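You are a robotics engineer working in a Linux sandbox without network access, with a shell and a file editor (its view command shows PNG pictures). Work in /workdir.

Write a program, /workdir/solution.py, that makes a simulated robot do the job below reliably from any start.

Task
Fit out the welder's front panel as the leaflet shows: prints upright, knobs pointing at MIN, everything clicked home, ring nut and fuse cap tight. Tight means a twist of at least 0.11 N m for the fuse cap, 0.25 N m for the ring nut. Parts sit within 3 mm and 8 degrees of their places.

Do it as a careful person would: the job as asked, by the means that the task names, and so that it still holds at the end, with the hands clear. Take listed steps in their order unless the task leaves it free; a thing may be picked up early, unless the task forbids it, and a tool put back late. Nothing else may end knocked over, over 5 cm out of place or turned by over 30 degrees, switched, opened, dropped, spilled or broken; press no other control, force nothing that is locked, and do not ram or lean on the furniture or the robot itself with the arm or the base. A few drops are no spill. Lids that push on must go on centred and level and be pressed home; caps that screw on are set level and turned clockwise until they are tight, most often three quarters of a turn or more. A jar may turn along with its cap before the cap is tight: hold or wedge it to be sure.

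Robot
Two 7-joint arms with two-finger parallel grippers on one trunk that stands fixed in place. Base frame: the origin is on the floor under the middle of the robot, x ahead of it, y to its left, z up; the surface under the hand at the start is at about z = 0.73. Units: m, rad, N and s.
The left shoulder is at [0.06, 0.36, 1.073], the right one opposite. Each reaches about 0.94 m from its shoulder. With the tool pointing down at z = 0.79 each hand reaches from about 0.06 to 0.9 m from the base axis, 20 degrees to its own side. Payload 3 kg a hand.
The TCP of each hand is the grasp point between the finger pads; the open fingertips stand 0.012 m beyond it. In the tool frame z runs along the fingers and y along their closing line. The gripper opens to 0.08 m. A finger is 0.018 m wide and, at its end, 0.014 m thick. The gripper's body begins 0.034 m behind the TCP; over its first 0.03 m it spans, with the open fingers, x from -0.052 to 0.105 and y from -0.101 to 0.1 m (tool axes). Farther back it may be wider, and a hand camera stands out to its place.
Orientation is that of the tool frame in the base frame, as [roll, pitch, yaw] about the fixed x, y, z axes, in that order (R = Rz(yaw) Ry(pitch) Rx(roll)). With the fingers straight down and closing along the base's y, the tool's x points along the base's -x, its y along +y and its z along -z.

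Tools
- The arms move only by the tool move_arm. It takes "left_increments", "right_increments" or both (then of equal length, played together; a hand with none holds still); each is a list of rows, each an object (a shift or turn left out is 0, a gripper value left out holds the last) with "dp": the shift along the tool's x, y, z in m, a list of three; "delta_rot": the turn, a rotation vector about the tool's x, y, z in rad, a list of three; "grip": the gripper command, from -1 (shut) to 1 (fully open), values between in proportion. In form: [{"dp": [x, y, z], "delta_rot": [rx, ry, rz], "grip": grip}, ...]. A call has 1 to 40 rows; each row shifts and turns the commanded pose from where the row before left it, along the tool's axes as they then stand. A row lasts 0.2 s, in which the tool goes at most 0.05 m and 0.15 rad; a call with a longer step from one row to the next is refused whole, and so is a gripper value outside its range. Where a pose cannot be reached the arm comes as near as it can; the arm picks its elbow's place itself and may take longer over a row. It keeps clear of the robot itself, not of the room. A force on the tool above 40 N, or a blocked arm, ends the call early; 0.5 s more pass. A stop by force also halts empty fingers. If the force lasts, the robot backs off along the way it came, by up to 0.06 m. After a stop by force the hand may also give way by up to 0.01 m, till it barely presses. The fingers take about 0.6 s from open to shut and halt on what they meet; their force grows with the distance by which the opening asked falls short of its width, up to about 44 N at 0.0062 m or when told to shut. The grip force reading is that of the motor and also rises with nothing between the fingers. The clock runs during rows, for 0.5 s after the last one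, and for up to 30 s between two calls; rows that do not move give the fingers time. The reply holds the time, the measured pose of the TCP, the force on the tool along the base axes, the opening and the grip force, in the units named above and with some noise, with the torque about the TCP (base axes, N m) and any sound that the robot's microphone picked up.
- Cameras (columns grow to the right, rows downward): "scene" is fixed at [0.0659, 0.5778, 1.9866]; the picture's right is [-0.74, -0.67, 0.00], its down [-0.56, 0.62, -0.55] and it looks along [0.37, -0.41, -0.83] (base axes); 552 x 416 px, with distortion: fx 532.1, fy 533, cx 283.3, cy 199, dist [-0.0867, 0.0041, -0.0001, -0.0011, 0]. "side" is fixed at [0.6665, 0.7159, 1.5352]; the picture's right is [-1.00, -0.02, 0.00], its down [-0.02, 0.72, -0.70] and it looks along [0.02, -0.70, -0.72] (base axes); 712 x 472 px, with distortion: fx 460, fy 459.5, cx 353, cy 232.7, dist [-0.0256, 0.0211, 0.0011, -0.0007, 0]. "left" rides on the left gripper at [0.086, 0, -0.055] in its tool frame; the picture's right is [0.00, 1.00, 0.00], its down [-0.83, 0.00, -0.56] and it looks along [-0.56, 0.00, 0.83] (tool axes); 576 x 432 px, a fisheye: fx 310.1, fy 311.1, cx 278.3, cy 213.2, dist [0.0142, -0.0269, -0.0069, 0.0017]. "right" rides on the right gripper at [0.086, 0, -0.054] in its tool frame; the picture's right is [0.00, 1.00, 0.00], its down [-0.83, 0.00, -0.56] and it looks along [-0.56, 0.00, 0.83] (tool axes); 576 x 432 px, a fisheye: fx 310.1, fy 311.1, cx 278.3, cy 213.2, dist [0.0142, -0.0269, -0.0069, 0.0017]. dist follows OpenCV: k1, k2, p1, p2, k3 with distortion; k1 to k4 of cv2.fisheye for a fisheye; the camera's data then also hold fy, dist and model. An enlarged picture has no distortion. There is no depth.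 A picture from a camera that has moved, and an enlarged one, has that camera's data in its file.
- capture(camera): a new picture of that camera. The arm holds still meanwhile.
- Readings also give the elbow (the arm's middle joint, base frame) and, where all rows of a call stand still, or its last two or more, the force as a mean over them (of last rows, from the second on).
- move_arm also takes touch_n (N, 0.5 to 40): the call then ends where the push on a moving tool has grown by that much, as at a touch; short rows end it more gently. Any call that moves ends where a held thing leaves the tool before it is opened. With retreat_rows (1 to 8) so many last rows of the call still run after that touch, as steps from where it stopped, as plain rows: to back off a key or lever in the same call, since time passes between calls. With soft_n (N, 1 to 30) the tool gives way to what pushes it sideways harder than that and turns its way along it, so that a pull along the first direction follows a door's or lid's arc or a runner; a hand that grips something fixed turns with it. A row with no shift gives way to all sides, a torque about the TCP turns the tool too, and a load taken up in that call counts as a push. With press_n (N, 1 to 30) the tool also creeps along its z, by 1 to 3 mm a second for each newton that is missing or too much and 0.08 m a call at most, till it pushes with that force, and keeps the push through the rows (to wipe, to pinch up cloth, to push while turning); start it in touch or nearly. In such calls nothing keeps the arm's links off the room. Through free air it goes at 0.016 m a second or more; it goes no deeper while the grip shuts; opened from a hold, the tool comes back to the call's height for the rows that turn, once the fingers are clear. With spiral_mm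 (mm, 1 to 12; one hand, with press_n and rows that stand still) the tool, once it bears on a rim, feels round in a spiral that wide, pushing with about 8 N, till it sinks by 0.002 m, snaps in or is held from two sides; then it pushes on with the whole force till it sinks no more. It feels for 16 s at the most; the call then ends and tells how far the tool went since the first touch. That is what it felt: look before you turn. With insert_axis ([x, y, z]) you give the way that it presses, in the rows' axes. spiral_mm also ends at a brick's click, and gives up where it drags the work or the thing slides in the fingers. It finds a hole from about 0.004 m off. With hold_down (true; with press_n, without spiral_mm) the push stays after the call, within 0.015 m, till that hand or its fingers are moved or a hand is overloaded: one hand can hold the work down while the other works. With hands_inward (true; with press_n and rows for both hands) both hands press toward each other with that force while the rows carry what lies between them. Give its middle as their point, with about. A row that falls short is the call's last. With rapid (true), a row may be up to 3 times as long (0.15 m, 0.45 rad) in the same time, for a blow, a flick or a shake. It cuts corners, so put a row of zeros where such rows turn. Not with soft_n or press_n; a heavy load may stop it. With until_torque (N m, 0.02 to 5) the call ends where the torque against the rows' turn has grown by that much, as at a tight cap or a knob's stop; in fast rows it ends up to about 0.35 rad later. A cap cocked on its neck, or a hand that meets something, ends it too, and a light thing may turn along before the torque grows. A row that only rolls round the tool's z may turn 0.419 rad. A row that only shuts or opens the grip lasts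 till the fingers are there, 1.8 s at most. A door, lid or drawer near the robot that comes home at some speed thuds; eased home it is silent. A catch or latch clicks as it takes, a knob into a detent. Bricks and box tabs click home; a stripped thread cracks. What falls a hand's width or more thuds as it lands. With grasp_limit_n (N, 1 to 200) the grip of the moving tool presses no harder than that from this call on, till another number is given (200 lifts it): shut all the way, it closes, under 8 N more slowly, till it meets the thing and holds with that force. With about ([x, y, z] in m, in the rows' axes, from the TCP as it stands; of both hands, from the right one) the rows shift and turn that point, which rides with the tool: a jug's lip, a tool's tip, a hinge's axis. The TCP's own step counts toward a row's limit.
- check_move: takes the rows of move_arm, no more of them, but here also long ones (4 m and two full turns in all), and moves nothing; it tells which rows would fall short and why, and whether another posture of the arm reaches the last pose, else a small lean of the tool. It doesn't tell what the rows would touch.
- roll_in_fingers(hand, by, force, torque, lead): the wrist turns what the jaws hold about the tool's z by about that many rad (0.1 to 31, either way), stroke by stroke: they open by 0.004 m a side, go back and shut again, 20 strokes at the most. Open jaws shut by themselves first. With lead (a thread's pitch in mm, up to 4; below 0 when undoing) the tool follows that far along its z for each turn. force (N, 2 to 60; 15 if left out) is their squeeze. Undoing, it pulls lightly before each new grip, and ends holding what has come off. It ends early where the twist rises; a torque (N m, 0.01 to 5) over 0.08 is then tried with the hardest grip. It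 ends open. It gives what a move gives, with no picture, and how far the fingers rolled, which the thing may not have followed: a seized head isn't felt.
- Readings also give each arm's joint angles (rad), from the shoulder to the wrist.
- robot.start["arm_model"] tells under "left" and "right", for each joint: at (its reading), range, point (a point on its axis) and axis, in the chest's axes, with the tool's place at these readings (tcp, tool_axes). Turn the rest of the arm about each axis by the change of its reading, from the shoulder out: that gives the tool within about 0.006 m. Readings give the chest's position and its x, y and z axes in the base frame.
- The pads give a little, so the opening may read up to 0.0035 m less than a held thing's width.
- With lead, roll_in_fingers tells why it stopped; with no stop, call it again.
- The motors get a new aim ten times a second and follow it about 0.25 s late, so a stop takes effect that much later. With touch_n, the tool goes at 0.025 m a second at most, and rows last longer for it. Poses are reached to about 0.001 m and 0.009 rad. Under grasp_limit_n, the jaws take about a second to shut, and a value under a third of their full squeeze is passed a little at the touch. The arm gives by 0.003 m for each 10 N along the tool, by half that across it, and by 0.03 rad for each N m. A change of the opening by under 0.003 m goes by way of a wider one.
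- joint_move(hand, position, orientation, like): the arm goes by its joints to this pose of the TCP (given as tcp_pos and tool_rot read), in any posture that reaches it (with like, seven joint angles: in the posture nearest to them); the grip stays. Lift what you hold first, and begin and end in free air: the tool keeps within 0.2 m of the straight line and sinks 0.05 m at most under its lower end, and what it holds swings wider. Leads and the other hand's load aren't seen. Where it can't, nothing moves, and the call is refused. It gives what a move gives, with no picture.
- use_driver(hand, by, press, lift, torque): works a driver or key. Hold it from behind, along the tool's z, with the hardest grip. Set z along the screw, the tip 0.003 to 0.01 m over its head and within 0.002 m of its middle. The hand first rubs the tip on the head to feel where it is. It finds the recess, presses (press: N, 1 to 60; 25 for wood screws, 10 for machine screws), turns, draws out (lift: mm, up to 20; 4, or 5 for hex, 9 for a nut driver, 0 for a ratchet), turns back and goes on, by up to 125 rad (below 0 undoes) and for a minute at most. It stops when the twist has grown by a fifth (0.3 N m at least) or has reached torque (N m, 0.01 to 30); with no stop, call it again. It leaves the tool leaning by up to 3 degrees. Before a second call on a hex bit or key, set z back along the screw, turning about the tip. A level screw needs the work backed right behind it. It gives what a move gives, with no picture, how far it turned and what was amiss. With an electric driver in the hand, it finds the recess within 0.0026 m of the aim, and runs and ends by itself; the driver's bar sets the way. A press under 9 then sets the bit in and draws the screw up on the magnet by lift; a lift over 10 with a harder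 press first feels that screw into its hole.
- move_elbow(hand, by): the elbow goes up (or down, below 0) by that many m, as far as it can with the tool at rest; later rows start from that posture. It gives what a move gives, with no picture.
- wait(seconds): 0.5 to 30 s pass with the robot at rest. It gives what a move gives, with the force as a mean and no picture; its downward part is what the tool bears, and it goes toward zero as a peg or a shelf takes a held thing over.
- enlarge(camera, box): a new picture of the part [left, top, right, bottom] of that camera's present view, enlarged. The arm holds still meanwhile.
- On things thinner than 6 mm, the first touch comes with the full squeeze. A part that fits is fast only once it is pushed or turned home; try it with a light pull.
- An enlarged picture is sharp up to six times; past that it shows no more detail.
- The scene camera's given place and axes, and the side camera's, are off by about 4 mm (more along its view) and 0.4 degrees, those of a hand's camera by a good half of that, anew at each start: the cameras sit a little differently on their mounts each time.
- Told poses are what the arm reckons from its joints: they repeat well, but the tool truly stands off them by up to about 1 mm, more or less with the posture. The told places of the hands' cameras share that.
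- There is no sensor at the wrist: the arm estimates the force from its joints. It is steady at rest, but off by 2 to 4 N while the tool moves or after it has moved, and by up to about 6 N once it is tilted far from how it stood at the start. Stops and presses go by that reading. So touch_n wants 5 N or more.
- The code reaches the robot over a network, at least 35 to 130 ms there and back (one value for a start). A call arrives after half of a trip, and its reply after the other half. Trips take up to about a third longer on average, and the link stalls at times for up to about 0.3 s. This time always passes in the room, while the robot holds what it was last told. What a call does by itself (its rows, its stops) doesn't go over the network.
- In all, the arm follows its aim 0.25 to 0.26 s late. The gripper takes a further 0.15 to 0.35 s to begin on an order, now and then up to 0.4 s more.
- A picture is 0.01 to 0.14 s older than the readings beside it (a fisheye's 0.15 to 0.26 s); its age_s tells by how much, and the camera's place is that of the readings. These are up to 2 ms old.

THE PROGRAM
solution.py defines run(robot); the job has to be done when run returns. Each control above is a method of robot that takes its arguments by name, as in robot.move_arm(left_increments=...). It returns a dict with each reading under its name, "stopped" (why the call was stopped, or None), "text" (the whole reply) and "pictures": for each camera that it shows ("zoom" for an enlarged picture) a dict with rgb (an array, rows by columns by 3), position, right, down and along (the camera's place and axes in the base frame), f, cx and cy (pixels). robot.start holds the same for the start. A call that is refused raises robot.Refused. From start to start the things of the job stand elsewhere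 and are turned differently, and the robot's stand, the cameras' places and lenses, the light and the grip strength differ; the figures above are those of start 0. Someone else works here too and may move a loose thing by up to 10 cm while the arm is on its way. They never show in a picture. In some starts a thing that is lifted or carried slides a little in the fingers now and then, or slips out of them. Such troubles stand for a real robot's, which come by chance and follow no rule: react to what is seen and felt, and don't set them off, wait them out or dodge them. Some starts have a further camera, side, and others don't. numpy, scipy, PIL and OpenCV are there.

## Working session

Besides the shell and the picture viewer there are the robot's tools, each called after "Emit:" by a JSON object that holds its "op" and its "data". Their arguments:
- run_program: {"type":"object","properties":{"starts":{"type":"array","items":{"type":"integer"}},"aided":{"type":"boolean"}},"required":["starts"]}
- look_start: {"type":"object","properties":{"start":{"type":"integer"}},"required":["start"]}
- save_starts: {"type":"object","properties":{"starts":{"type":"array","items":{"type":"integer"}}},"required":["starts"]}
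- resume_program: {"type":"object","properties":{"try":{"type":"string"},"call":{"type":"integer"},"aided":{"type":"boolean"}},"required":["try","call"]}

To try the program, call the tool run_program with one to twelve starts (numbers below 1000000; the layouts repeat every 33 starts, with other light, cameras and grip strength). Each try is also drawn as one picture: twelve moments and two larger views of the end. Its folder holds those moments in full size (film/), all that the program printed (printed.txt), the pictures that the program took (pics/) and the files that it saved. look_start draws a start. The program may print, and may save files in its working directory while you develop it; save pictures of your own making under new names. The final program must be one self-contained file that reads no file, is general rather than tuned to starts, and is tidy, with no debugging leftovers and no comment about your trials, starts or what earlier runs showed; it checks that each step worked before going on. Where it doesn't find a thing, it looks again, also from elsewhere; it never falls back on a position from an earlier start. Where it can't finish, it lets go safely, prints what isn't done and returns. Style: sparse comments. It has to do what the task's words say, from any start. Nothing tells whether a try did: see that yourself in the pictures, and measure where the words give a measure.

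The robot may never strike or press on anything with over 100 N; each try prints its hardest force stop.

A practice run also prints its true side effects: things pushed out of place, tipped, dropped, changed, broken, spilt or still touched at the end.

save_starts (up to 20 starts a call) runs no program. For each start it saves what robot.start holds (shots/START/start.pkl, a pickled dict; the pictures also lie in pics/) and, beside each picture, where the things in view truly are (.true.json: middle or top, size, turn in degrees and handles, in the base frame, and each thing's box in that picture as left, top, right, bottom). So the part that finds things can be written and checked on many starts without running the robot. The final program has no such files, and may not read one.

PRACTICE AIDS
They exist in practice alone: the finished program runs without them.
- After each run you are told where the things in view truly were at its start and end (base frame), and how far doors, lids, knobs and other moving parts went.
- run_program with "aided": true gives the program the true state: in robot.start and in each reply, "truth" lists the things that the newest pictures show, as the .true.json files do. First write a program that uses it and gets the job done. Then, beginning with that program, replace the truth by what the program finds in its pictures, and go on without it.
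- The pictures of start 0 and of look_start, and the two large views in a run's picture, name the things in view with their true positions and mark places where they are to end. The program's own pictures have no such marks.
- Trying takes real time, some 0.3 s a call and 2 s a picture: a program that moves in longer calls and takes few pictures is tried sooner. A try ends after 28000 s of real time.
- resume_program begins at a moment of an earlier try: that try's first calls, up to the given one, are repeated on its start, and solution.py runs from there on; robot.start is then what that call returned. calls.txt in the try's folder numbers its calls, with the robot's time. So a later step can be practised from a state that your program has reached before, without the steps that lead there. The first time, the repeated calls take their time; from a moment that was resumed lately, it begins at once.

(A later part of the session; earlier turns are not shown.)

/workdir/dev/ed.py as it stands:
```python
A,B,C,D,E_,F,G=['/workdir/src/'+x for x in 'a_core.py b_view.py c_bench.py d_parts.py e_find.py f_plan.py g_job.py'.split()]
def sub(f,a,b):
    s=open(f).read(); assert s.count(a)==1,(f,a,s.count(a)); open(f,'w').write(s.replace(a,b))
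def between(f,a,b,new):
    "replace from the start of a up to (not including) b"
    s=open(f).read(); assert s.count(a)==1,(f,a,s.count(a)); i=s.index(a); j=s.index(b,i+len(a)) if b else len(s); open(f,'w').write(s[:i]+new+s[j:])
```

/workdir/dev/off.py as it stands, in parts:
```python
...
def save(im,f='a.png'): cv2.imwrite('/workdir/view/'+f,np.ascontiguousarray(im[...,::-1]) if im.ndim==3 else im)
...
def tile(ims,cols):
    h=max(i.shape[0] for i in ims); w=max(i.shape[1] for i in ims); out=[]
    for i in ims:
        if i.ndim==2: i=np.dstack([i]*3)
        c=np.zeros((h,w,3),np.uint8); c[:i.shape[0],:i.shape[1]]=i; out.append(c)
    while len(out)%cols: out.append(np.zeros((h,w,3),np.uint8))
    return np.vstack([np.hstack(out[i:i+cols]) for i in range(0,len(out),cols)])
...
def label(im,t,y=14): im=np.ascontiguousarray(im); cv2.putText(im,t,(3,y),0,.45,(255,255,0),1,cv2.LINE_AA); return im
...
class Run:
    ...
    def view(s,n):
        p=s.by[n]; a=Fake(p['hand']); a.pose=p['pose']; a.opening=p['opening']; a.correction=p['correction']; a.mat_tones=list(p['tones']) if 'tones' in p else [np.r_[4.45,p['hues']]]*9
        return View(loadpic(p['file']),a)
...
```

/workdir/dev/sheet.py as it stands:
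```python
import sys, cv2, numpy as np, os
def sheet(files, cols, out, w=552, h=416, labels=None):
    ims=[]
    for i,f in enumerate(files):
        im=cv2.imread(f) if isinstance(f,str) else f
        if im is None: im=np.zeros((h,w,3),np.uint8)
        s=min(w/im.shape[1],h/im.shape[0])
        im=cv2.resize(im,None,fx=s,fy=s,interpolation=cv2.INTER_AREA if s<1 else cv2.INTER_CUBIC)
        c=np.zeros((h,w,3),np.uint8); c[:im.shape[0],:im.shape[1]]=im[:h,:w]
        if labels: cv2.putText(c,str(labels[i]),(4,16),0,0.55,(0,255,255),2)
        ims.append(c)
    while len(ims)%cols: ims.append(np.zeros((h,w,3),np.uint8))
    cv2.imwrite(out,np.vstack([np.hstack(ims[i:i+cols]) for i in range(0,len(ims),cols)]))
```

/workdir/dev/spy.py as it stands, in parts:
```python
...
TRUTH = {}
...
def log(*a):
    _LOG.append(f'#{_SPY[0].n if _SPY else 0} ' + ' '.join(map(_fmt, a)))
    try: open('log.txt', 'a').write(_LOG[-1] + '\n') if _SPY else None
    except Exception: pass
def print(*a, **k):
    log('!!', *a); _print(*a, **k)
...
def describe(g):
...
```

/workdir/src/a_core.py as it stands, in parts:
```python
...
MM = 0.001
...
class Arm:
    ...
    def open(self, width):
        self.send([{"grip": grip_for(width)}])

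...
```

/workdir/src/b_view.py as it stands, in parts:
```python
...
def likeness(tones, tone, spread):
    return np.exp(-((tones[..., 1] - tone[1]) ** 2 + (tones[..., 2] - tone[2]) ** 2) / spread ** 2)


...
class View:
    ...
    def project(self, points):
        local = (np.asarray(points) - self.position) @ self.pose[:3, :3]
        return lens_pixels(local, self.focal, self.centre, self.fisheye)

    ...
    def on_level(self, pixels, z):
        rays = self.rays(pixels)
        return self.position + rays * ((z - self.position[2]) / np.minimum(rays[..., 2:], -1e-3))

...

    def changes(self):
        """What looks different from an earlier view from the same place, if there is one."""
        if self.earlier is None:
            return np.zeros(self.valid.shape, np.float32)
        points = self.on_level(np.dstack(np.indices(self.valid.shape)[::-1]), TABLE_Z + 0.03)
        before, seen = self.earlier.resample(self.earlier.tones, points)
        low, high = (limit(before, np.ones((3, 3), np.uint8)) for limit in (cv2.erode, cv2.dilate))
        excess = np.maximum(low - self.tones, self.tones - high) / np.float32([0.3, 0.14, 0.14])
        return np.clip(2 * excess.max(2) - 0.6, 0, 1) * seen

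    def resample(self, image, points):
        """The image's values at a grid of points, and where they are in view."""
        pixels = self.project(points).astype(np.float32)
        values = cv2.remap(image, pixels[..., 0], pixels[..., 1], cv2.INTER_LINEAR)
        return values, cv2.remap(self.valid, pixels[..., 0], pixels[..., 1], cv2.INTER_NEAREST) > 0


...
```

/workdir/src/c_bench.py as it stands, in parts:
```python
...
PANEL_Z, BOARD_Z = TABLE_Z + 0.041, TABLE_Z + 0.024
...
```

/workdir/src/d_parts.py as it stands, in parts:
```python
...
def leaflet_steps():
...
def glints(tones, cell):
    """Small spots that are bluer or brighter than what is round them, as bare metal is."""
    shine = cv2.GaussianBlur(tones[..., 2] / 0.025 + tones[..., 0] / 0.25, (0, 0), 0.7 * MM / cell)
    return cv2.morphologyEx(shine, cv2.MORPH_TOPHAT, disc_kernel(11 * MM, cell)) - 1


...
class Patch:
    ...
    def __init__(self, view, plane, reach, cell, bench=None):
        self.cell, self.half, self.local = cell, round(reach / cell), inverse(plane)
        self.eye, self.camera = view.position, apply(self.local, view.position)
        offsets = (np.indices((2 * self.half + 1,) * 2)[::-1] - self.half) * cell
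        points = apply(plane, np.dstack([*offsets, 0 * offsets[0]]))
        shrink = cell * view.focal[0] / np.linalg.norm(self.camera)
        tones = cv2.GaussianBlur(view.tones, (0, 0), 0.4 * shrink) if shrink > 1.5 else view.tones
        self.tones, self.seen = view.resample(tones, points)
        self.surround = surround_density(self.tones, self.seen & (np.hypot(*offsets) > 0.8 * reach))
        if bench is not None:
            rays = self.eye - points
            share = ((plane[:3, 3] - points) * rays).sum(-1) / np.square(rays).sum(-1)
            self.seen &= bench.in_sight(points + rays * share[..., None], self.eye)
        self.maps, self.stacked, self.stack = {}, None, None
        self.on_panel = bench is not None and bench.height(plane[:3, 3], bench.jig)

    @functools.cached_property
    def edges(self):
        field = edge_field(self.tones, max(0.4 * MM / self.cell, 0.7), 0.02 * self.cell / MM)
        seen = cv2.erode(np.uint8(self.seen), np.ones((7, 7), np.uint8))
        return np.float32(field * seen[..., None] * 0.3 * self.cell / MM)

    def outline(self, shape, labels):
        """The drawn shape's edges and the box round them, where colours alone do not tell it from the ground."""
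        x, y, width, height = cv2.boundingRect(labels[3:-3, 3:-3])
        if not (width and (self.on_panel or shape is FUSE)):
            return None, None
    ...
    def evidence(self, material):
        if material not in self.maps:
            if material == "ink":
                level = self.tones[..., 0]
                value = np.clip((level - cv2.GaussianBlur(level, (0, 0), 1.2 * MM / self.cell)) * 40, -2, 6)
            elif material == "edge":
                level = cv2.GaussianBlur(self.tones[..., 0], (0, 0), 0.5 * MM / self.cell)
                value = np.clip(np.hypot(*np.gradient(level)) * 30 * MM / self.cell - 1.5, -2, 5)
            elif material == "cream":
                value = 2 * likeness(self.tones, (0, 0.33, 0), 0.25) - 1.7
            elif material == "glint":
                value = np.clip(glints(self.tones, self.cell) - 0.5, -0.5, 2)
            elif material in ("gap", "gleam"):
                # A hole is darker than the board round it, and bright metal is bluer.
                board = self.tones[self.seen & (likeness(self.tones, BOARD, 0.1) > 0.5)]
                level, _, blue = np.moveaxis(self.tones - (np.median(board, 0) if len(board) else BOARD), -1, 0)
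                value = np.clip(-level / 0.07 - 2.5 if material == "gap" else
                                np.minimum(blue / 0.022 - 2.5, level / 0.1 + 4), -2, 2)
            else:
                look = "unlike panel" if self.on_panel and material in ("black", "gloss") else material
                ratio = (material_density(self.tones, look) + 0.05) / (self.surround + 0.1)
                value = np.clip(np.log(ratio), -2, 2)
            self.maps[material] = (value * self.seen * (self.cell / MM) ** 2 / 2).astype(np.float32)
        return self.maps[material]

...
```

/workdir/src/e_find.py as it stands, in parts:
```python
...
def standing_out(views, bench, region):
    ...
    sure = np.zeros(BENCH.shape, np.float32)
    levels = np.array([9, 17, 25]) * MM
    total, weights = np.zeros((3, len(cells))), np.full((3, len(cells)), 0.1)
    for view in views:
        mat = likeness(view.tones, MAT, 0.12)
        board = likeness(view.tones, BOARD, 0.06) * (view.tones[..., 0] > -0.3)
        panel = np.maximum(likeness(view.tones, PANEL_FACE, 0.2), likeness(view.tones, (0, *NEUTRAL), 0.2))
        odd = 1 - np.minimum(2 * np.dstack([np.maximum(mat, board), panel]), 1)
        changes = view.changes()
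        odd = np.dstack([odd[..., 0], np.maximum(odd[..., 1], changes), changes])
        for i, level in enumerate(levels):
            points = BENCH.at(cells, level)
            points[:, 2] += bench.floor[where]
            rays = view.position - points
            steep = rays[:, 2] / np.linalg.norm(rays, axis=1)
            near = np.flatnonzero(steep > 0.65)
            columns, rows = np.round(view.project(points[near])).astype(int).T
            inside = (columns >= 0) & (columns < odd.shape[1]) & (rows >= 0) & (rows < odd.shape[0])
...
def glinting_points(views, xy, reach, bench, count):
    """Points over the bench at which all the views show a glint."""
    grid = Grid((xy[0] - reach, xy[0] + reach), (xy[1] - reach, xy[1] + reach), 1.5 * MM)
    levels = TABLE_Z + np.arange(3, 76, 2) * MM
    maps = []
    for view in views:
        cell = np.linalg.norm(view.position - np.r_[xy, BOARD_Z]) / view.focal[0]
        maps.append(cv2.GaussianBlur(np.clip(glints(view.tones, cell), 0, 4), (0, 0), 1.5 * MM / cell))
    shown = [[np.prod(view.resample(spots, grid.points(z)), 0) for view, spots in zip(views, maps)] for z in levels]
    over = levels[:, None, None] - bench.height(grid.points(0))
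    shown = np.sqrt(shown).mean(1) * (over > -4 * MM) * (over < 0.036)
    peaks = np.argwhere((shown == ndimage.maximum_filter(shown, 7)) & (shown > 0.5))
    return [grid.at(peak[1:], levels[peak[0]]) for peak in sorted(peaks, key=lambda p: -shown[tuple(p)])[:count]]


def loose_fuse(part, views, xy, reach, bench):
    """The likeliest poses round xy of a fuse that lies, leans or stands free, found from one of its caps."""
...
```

```bash
cd /workdir; export OMP_NUM_THREADS=1; cat > dev/fz.py <<'E'
exec(open('/workdir/dev/off.py').read())
import re,ast
def cases(pat='032'):
    for d in sorted(glob.glob(f'/workdir/runs/{pat}_*')):
        R=Run(d.split('/')[-1]); L=open(d+'/log.txt').read().splitlines(); ref=None
        for i,l in enumerate(L):
            m=re.match(r'#(\d+) REF \[(.*)\]',l)
            if m: ref=(int(m[1]),np.array(m[2].split(),float))
            m=re.match(r'#(\d+) AGAIN (\{.*)',l)
            if m:
                t=ast.literal_eval(m[2]); ins=next((x for x in L[i:] if ' inspect fuse ' in x),None)
                k=re.match(r'#(\d+) inspect fuse \w+ (\d)',ins)
                yield R,d[-3:]+'#'+m[1],ref[1],R.before(ref[0],3),R.before(int(m[1]),3),R.before(int(k[1]),int(k[2])),t
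E
cat > /tmp/v2.py <<'E'
exec(open('/workdir/dev/fz.py').read())
ims=[]
for R,name,xy,a,b,c,t in cases():
    if name not in ('304#224','310#133','300#122','319#119'): continue
    for i,j in zip(a,b):
        u,v=R.view(i),R.view(j)
        pts=v.on_level(np.dstack(np.indices(v.valid.shape)[::-1]),BOARD_Z)
        before,seen=u.resample(u.tones,pts)
        low,high=(f(before,np.ones((3,3),np.uint8)) for f in (cv2.erode,cv2.dilate))
        ex=np.maximum(low-v.tones,v.tones-high); ex-=0*np.median(ex,(0,1))
        e=(ex/np.float32([.1,.04,.04])).max(2)*seen
        print(name,v.rgb.shape,np.abs(u.tool-v.tool).max(),np.percentile(e,[50,99,99.9,100]),np.median(v.tones-before,(0,1)))
        im=np.dstack([np.clip(e*128,0,255).astype(np.uint8)]*3); p=v.project(np.array(t['centre'])).astype(int); cv2.circle(im,tuple(map(int,p)),45,(255,0,0),1)
        ims.append(label(cv2.resize(im,(380,380),interpolation=cv2.INTER_AREA),name))
    ims.append(R.im(b[-1],380))
save(tile(ims,4))
E
rm -f view/a.png; python3 /tmp/v2.py
```

```text
300#122 (576, 576, 3) 0.002834738850255314 [ 0.092  6.908  8.716 12.499] [0.003 0.001 0.001]
300#122 (576, 576, 3) 0.008790026808890673 [ 0.101  8.019 11.75  25.111] [-0.005  0.     0.   ]
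300#122 (576, 576, 3) 0.004986761965088238 [ 0.066 12.651 14.596 17.575] [0.003 0.001 0.001]
304#224 (576, 576, 3) 0.003936796511505886 [0.029 0.443 5.319 8.723] [0.002 0.    0.   ]
304#224 (576, 576, 3) 0.003846032243584735 [ 0.018  0.565  5.465 12.095] [ 0. -0. -0.]
304#224 (576, 576, 3) 0.001997956974613399 [0.047 0.757 6.579 8.43 ] [ 0.001 -0.001 -0.   ]
310#133 (576, 576, 3) 0.002894667775182158 [ 0.127 11.531 13.398 22.151] [-0.     0.     0.001]
310#133 (576, 576, 3) 0.0033814660362521676 [ 0.125  7.834 10.175 24.264] [-0.003  0.    -0.   ]
310#133 (576, 576, 3) 0.005778793789108838 [ 0.1   10.199 12.837 18.993] [0.002 0.    0.   ]
319#119 (576, 576, 3) 0.003852939456600535 [ 0.08  11.576 12.817 23.056] [ 0.004 -0.001  0.   ]
319#119 (576, 576, 3) 0.005409551917309105 [ 0.105  9.442 12.224 21.945] [-0.01   0.     0.001]
319#119 (576, 576, 3) 0.004321815911994764 [ 0.078 12.002 16.131 25.786] [-0.003  0.001  0.001]
```

View /workdir/view/a.png

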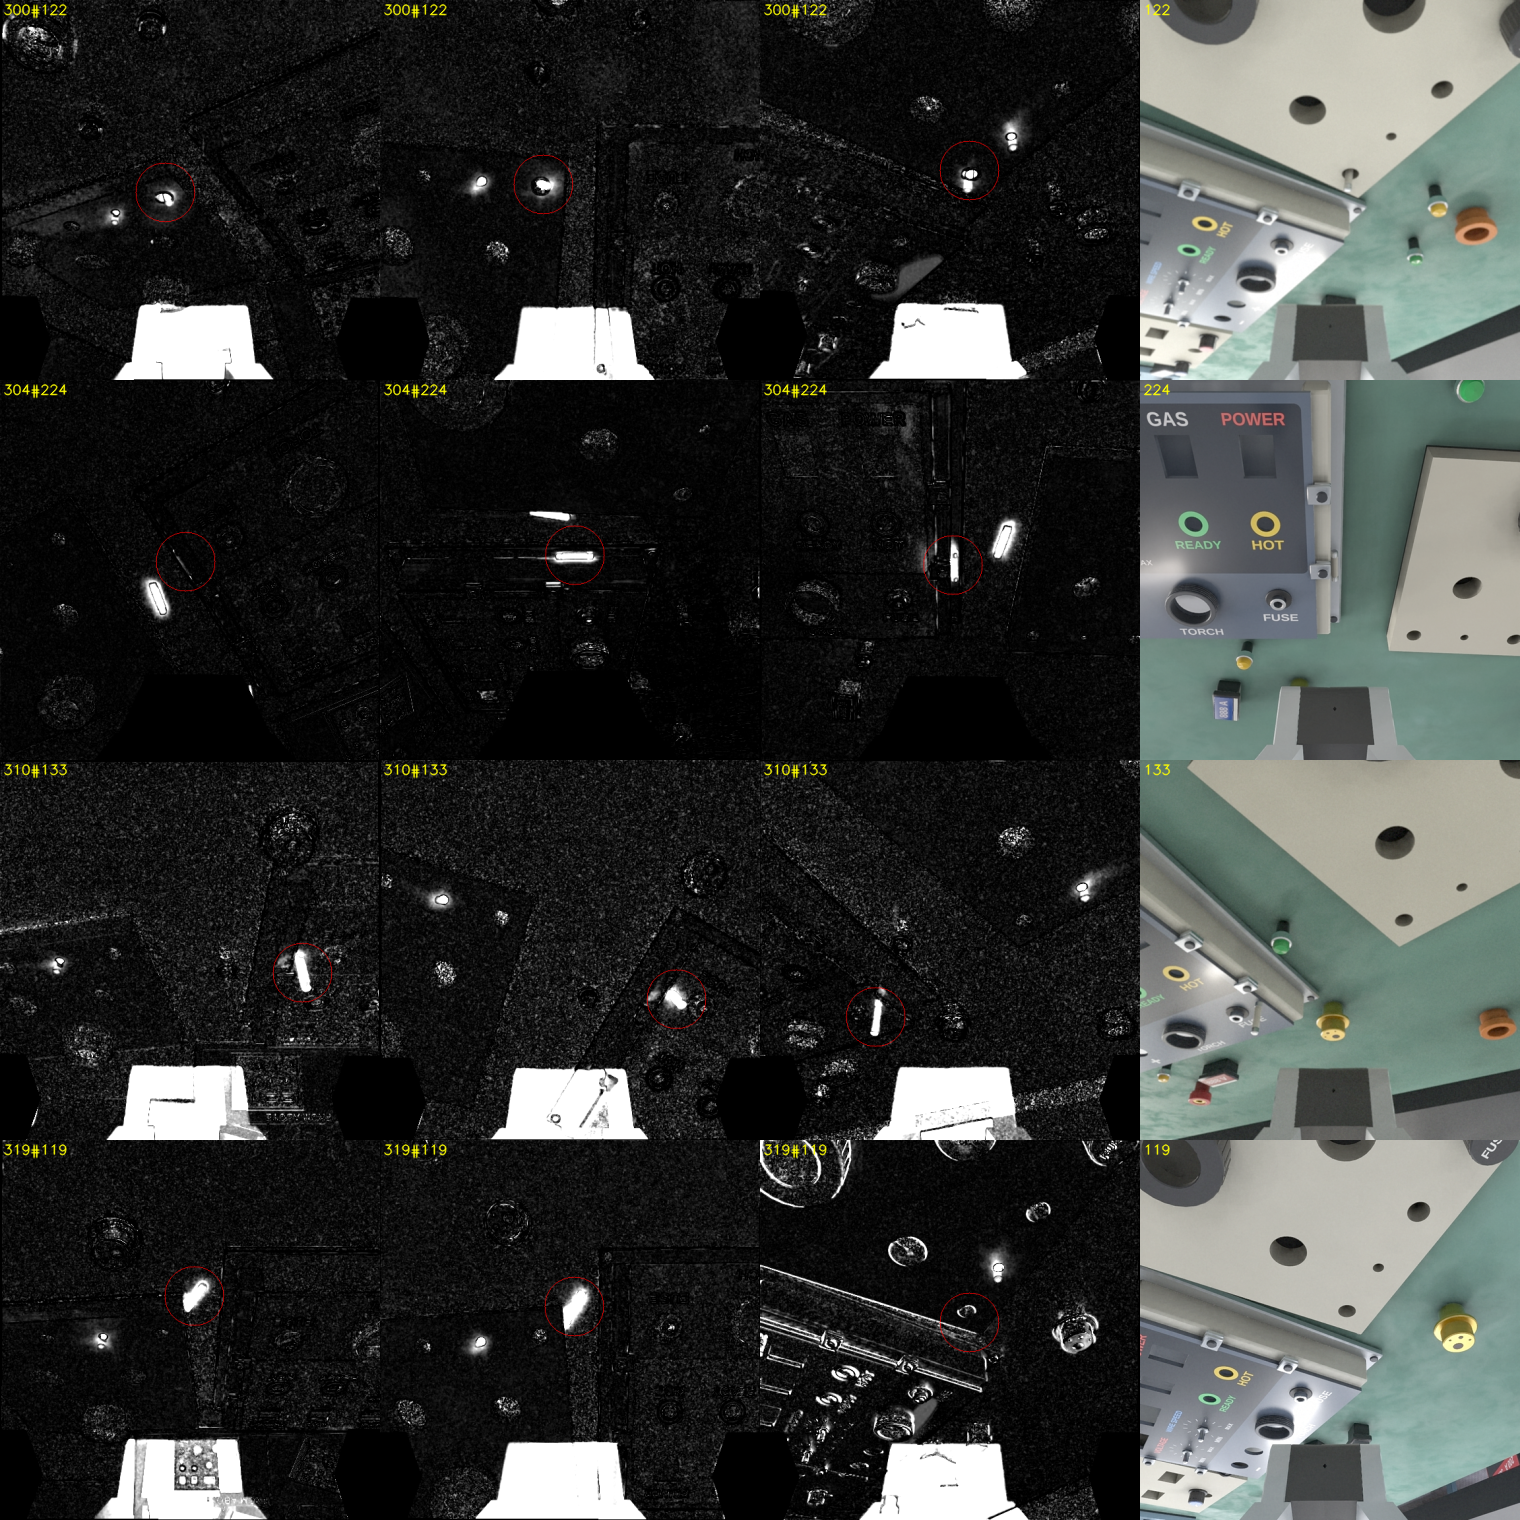

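```bash
cd /workdir; export OMP_NUM_THREADS=1; cat > /tmp/e2.py <<'E'
exec(open('/workdir/dev/ed.py').read())
sub(B,"    def changes(self):\n","    @functools.cached_property\n    def changes(self):\n")
sub(E_,'''        changes = view.changes()
        odd = np.dstack([odd[..., 0], np.maximum(odd[..., 1], changes), changes])''','''        odd = np.dstack([odd[..., 0], np.maximum(odd[..., 1], view.changes), view.changes])''')
sub(B,"        return np.clip(2 * excess.max(2) - 0.6, 0, 1) * seen\n","        return np.clip(2 * excess.max(2) - 0.6, 0, 1) * seen * self.valid\n")
sub(D,'''        self.tones, self.seen = view.resample(tones, points)
''','''        self.tones, self.seen = view.resample(tones, points)
        self.new = 2 * view.resample(view.changes, points)[0] - 1 if view.earlier else 0
''')
sub(D,"value = 2 * likeness(self.tones, (0, 0.33, 0), 0.25) - 1.7","value = 2 * likeness(self.tones, (0, 0.33, 0), 0.25) - 1.7 + self.new")
sub(D,"value = np.clip(glints(self.tones, self.cell) - 0.5, -0.5, 2)","value = np.clip(glints(self.tones, self.cell) - 0.5, -0.5, 2) + self.new")
sub(E_,'''        maps.append(cv2.GaussianBlur(np.clip(glints(view.tones, cell), 0, 4), (0, 0), 1.5 * MM / cell))
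''','''        spots = np.clip(glints(view.tones, cell), 0, 4)
        maps.append(cv2.GaussianBlur((spots + 1) * view.changes if view.earlier else spots, (0, 0), 1.5 * MM / cell))
''')
E
python3 /tmp/e2.py; cat > dev/fz1.py <<'E'
exec(open('/workdir/dev/fz.py').read())
import time
for i,(R,name,xy,a,b,c,t) in enumerate(cases()):
    if i%2!=int(sys.argv[1]): continue
    V=[R.view(j) for j in b]
    for v,k in zip(V,a): v.earlier=R.view(k)
    part=leaflet_steps()[9]; TRUTH['panel fuse']=t; t0=time.time()
    G=loose_fuse(part,V,xy,0.15,R.B)
    G.sort(key=lambda g:-g.worth)
    print(name,f"d{np.abs(np.array(t['centre'][:2])-xy).max()*1000:.0f} z{t['centre'][2]} T{t['tilt']}",' | '.join(describe(g) for g in G),f'{time.time()-t0:.0f}s',flush=True)
E
nproc; (python3 dev/fz1.py 0 > /tmp/o0 2>&1 & python3 dev/fz1.py 1 > /tmp/o1 2>&1; wait); sort /tmp/o0 /tmp/o1
```

```text
1
300#122 d24 z0.75 T19 20/20/w30 e3.2,-2.9,z4.8 T45/19 | -1/-1/w0 e-0.9,4.0,z16.0 T18/19 | -23/-23/w0 FAR@0.596,-0.330 T57/19 6s
300#164 d49 z0.757 T90 88/88/w1413 e0.5,0.1,z1.1 T91/90 | 88/88/w1386 e0.4,0.0,z1.2 T91/90 | 81/81/w1118 e0.7,0.2 T86/90 6s
300#211 d75 z0.773 T90 75/75/w896 e0.4,0.1 T89/90 | 74/74/w877 e0.4,0.1 T88/90 | 74/74/w865 e0.5,0.2 T92/90 5s
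300#253 d37 z0.773 T90 91/91/w1521 e0.4,1.3 T80/90 | -21/-21/w0 FAR@0.606,-0.158 T75/90 3s
302#118 d19 z0.739 T67 105/105/w2308 e0.5,0.2 T113/67 | -11/-11/w0 FAR@0.605,-0.363 T25/67 | -18/-18/w0 FAR@0.580,-0.438 T50/67 4s
302#159 d262 z0.733 T90 -11/-11/w0 FAR@0.599,-0.324 T90/90 | -27/-27/w0 FAR@0.584,-0.332 T78/90 | -55/-55/w0 FAR@0.611,-0.358 T44/90 4s
302#202 d132 z0.733 T90 66/66/w623 e0.1,-0.4,z1.1 T88/90 | 65/65/w620 e0.1,-0.4,z1.1 T91/90 | -25/-25/w0 e0.4,-14.3,z12.9 T13/90 3s
304#116 d40 z0.733 T90 126/126/w3812 e-0.0,-1.1 T89/90 | 114/114/w2920 e0.7,-0.6 T93/90 | 6/6/w2 FAR@0.631,-0.350 T108/90 6s
304#183 d41 z0.733 T90 158/158/w7265 e0.1,-0.9,z1.1 T88/90 | 157/157/w7235 e-0.1,-0.8 T90/90 | 157/157/w7136 e-0.4,-0.8,z1.0 T90/90 4s
304#224 d4 z0.741 T90 28/28/w65 e0.7,0.0,z2.5 T89/90 | 24/24/w47 e0.6,0.2 T77/90 | -21/-21/w0 FAR@0.681,-0.312 T54/90 5s
307#125 d54 z0.773 T90 62/62/w526 e0.6,1.3 T88/90 | -19/-19/w0 FAR@0.559,-0.374 T57/90 2s
307#166 d65 z0.733 T90 1/1/w0 e0.3,0.4,z1.3 T89/90 | 1/1/w0 e0.3,0.5,z1.7 T91/90 | 1/1/w0 e0.5,0.3 T90/90 5s
310#133 d87 z0.786 T0 150/150/w9520 e-1.0,-0.4 T1/0 | 150/150/w9426 e-1.0,-0.4 | 41/41/w172 e4.7,1.9,z-5.9 T38/0 4s
310#295 d10 z0.786 T0 68/68/w694 e-0.0,-0.5 T2/0 | 48/48/w276 e-2.1,-1.7 T12/0 | -25/-25/w0 FAR@0.662,-0.069 T12/0 5s
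313#120 d76 z0.75 T0  1s
313#164 d77 z0.75 T0 -23/-23/w0 FAR@0.680,-0.165 T27/0 | -23/-23/w0 FAR@0.682,-0.164 T36/0 | -25/-25/w0 FAR@0.684,-0.107 T33/0 7s
313#212 d38 z0.77 T0 97/97/w1844 e0.6,0.6 T1/0 | 97/97/w1823 e0.6,0.7 T1/0 | 43/43/w200 e0.1,1.2,z-8.7 T5/0 5s
313#257 d56 z0.77 T0 27/27/w61 e0.5,0.5 T2/0 1s
316#114 d95 z0.75 T0  1s
316#153 d96 z0.75 T0 -7/-7/w0 e0.2,-0.0 T3/0 1s
316#194 d96 z0.75 T0 -15/-15/w0 FAR@0.731,-0.268 T21/0 | -22/-22/w0 FAR@0.733,-0.213 T27/0 | -25/-25/w0 FAR@0.541,-0.498 T47/0 6s
316#235 d97 z0.764 T30 65/65/w610 e0.9,-0.3 T30/30 | 61/61/w514 e0.6,-0.2 T27/30 | 9/9/w5 e-5.0,4.3,z-4.8 T94/30 3s
319#119 d19 z0.733 T90 59/59/w474 e0.6,-0.2,z1.2 T88/90 | -15/-15/w0 FAR@0.723,-0.335 T39/90 | -21/-21/w0 FAR@0.781,-0.169 T19/90 5s
322#113 d11 z0.77 T0 79/79/w1032 e0.6,0.5 T1/0 | 40/40/w164 FAR@0.670,-0.325 T5/0 | 36/36/w123 FAR@0.670,-0.325 T6/0 5s
322#151 d41 z0.77 T0 24/24/w45 e0.2,0.3 T1/0 | -21/-21/w0 FAR@0.669,-0.324 T40/0 | -33/-33/w0 FAR@0.669,-0.328 T28/0 4s
322#186 d19 z0.786 T0 128/128/w4038 e0.1,0.7 T1/0 | 127/127/w3964 e0.1,0.8 T1/0 | -19/-19/w0 FAR@0.701,-0.289 T19/0 7s
325#121 d27 z0.733 T90 173/173/w9418 e-0.8,0.3 T90/90 | 173/173/w9411 e-0.7,0.3 T90/90 | 172/172/w9389 e-0.7,0.3 T90/90 8s
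325#201 d131 z0.733 T90 98/98/w1869 e-1.0,-0.0 T91/90 | 97/97/w1853 e-1.0,-0.1 T89/90 | 97/97/w1817 e-1.0,-0.0 T89/90 4s
```

```bash
cd /workdir; wc -l src/*.py; ls dev; ls runs | tail -5; cat dev/build.sh; cat dev/ed.py
```

```text
   238 src/a_core.py
   153 src/b_view.py
   251 src/c_bench.py
   431 src/d_parts.py
   369 src/e_find.py
   375 src/f_plan.py
   579 src/g_job.py
  2396 total
ba.pkl
ba.py
base.py
base2.py
build.sh
drops.py
ed.py
end.py
fz.py
fz1.py
odd.py
off.py
rec.py
reg.py
sheet.py
show.py
spy.py
t1.py
t2.py
t3.py
tab.py
util.py
x0.py
x1.py
x2.py
x3.py
x4.py
yaws.py
032_start313
032_start316
032_start319
032_start322
032_start325
#!/bin/bash
# build.sh [final]
cd /workdir
if [ "$1" = final ]; then cat src/*.py | grep -v '#DEV' | python3 -c "
import sys; s=sys.stdin.read(); print(s.replace('    job = Job(robot)\n        job.run()','    Job(robot).run()'),end='')" > solution.py
else cat src/*.py dev/spy.py $2 > solution.py; fi
python3 -m py_compile solution.py && wc -l solution.py
A,B,C,D,E_,F,G=['/workdir/src/'+x for x in 'a_core.py b_view.py c_bench.py d_parts.py e_find.py f_plan.py g_job.py'.split()]
def sub(f,a,b):
    s=open(f).read(); assert s.count(a)==1,(f,a,s.count(a)); open(f,'w').write(s.replace(a,b))
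def between(f,a,b,new):
    "replace from the start of a up to (not including) b"
    s=open(f).read(); assert s.count(a)==1,(f,a,s.count(a)); i=s.index(a); j=s.index(b,i+len(a)) if b else len(s); open(f,'w').write(s[:i]+new+s[j:])
```

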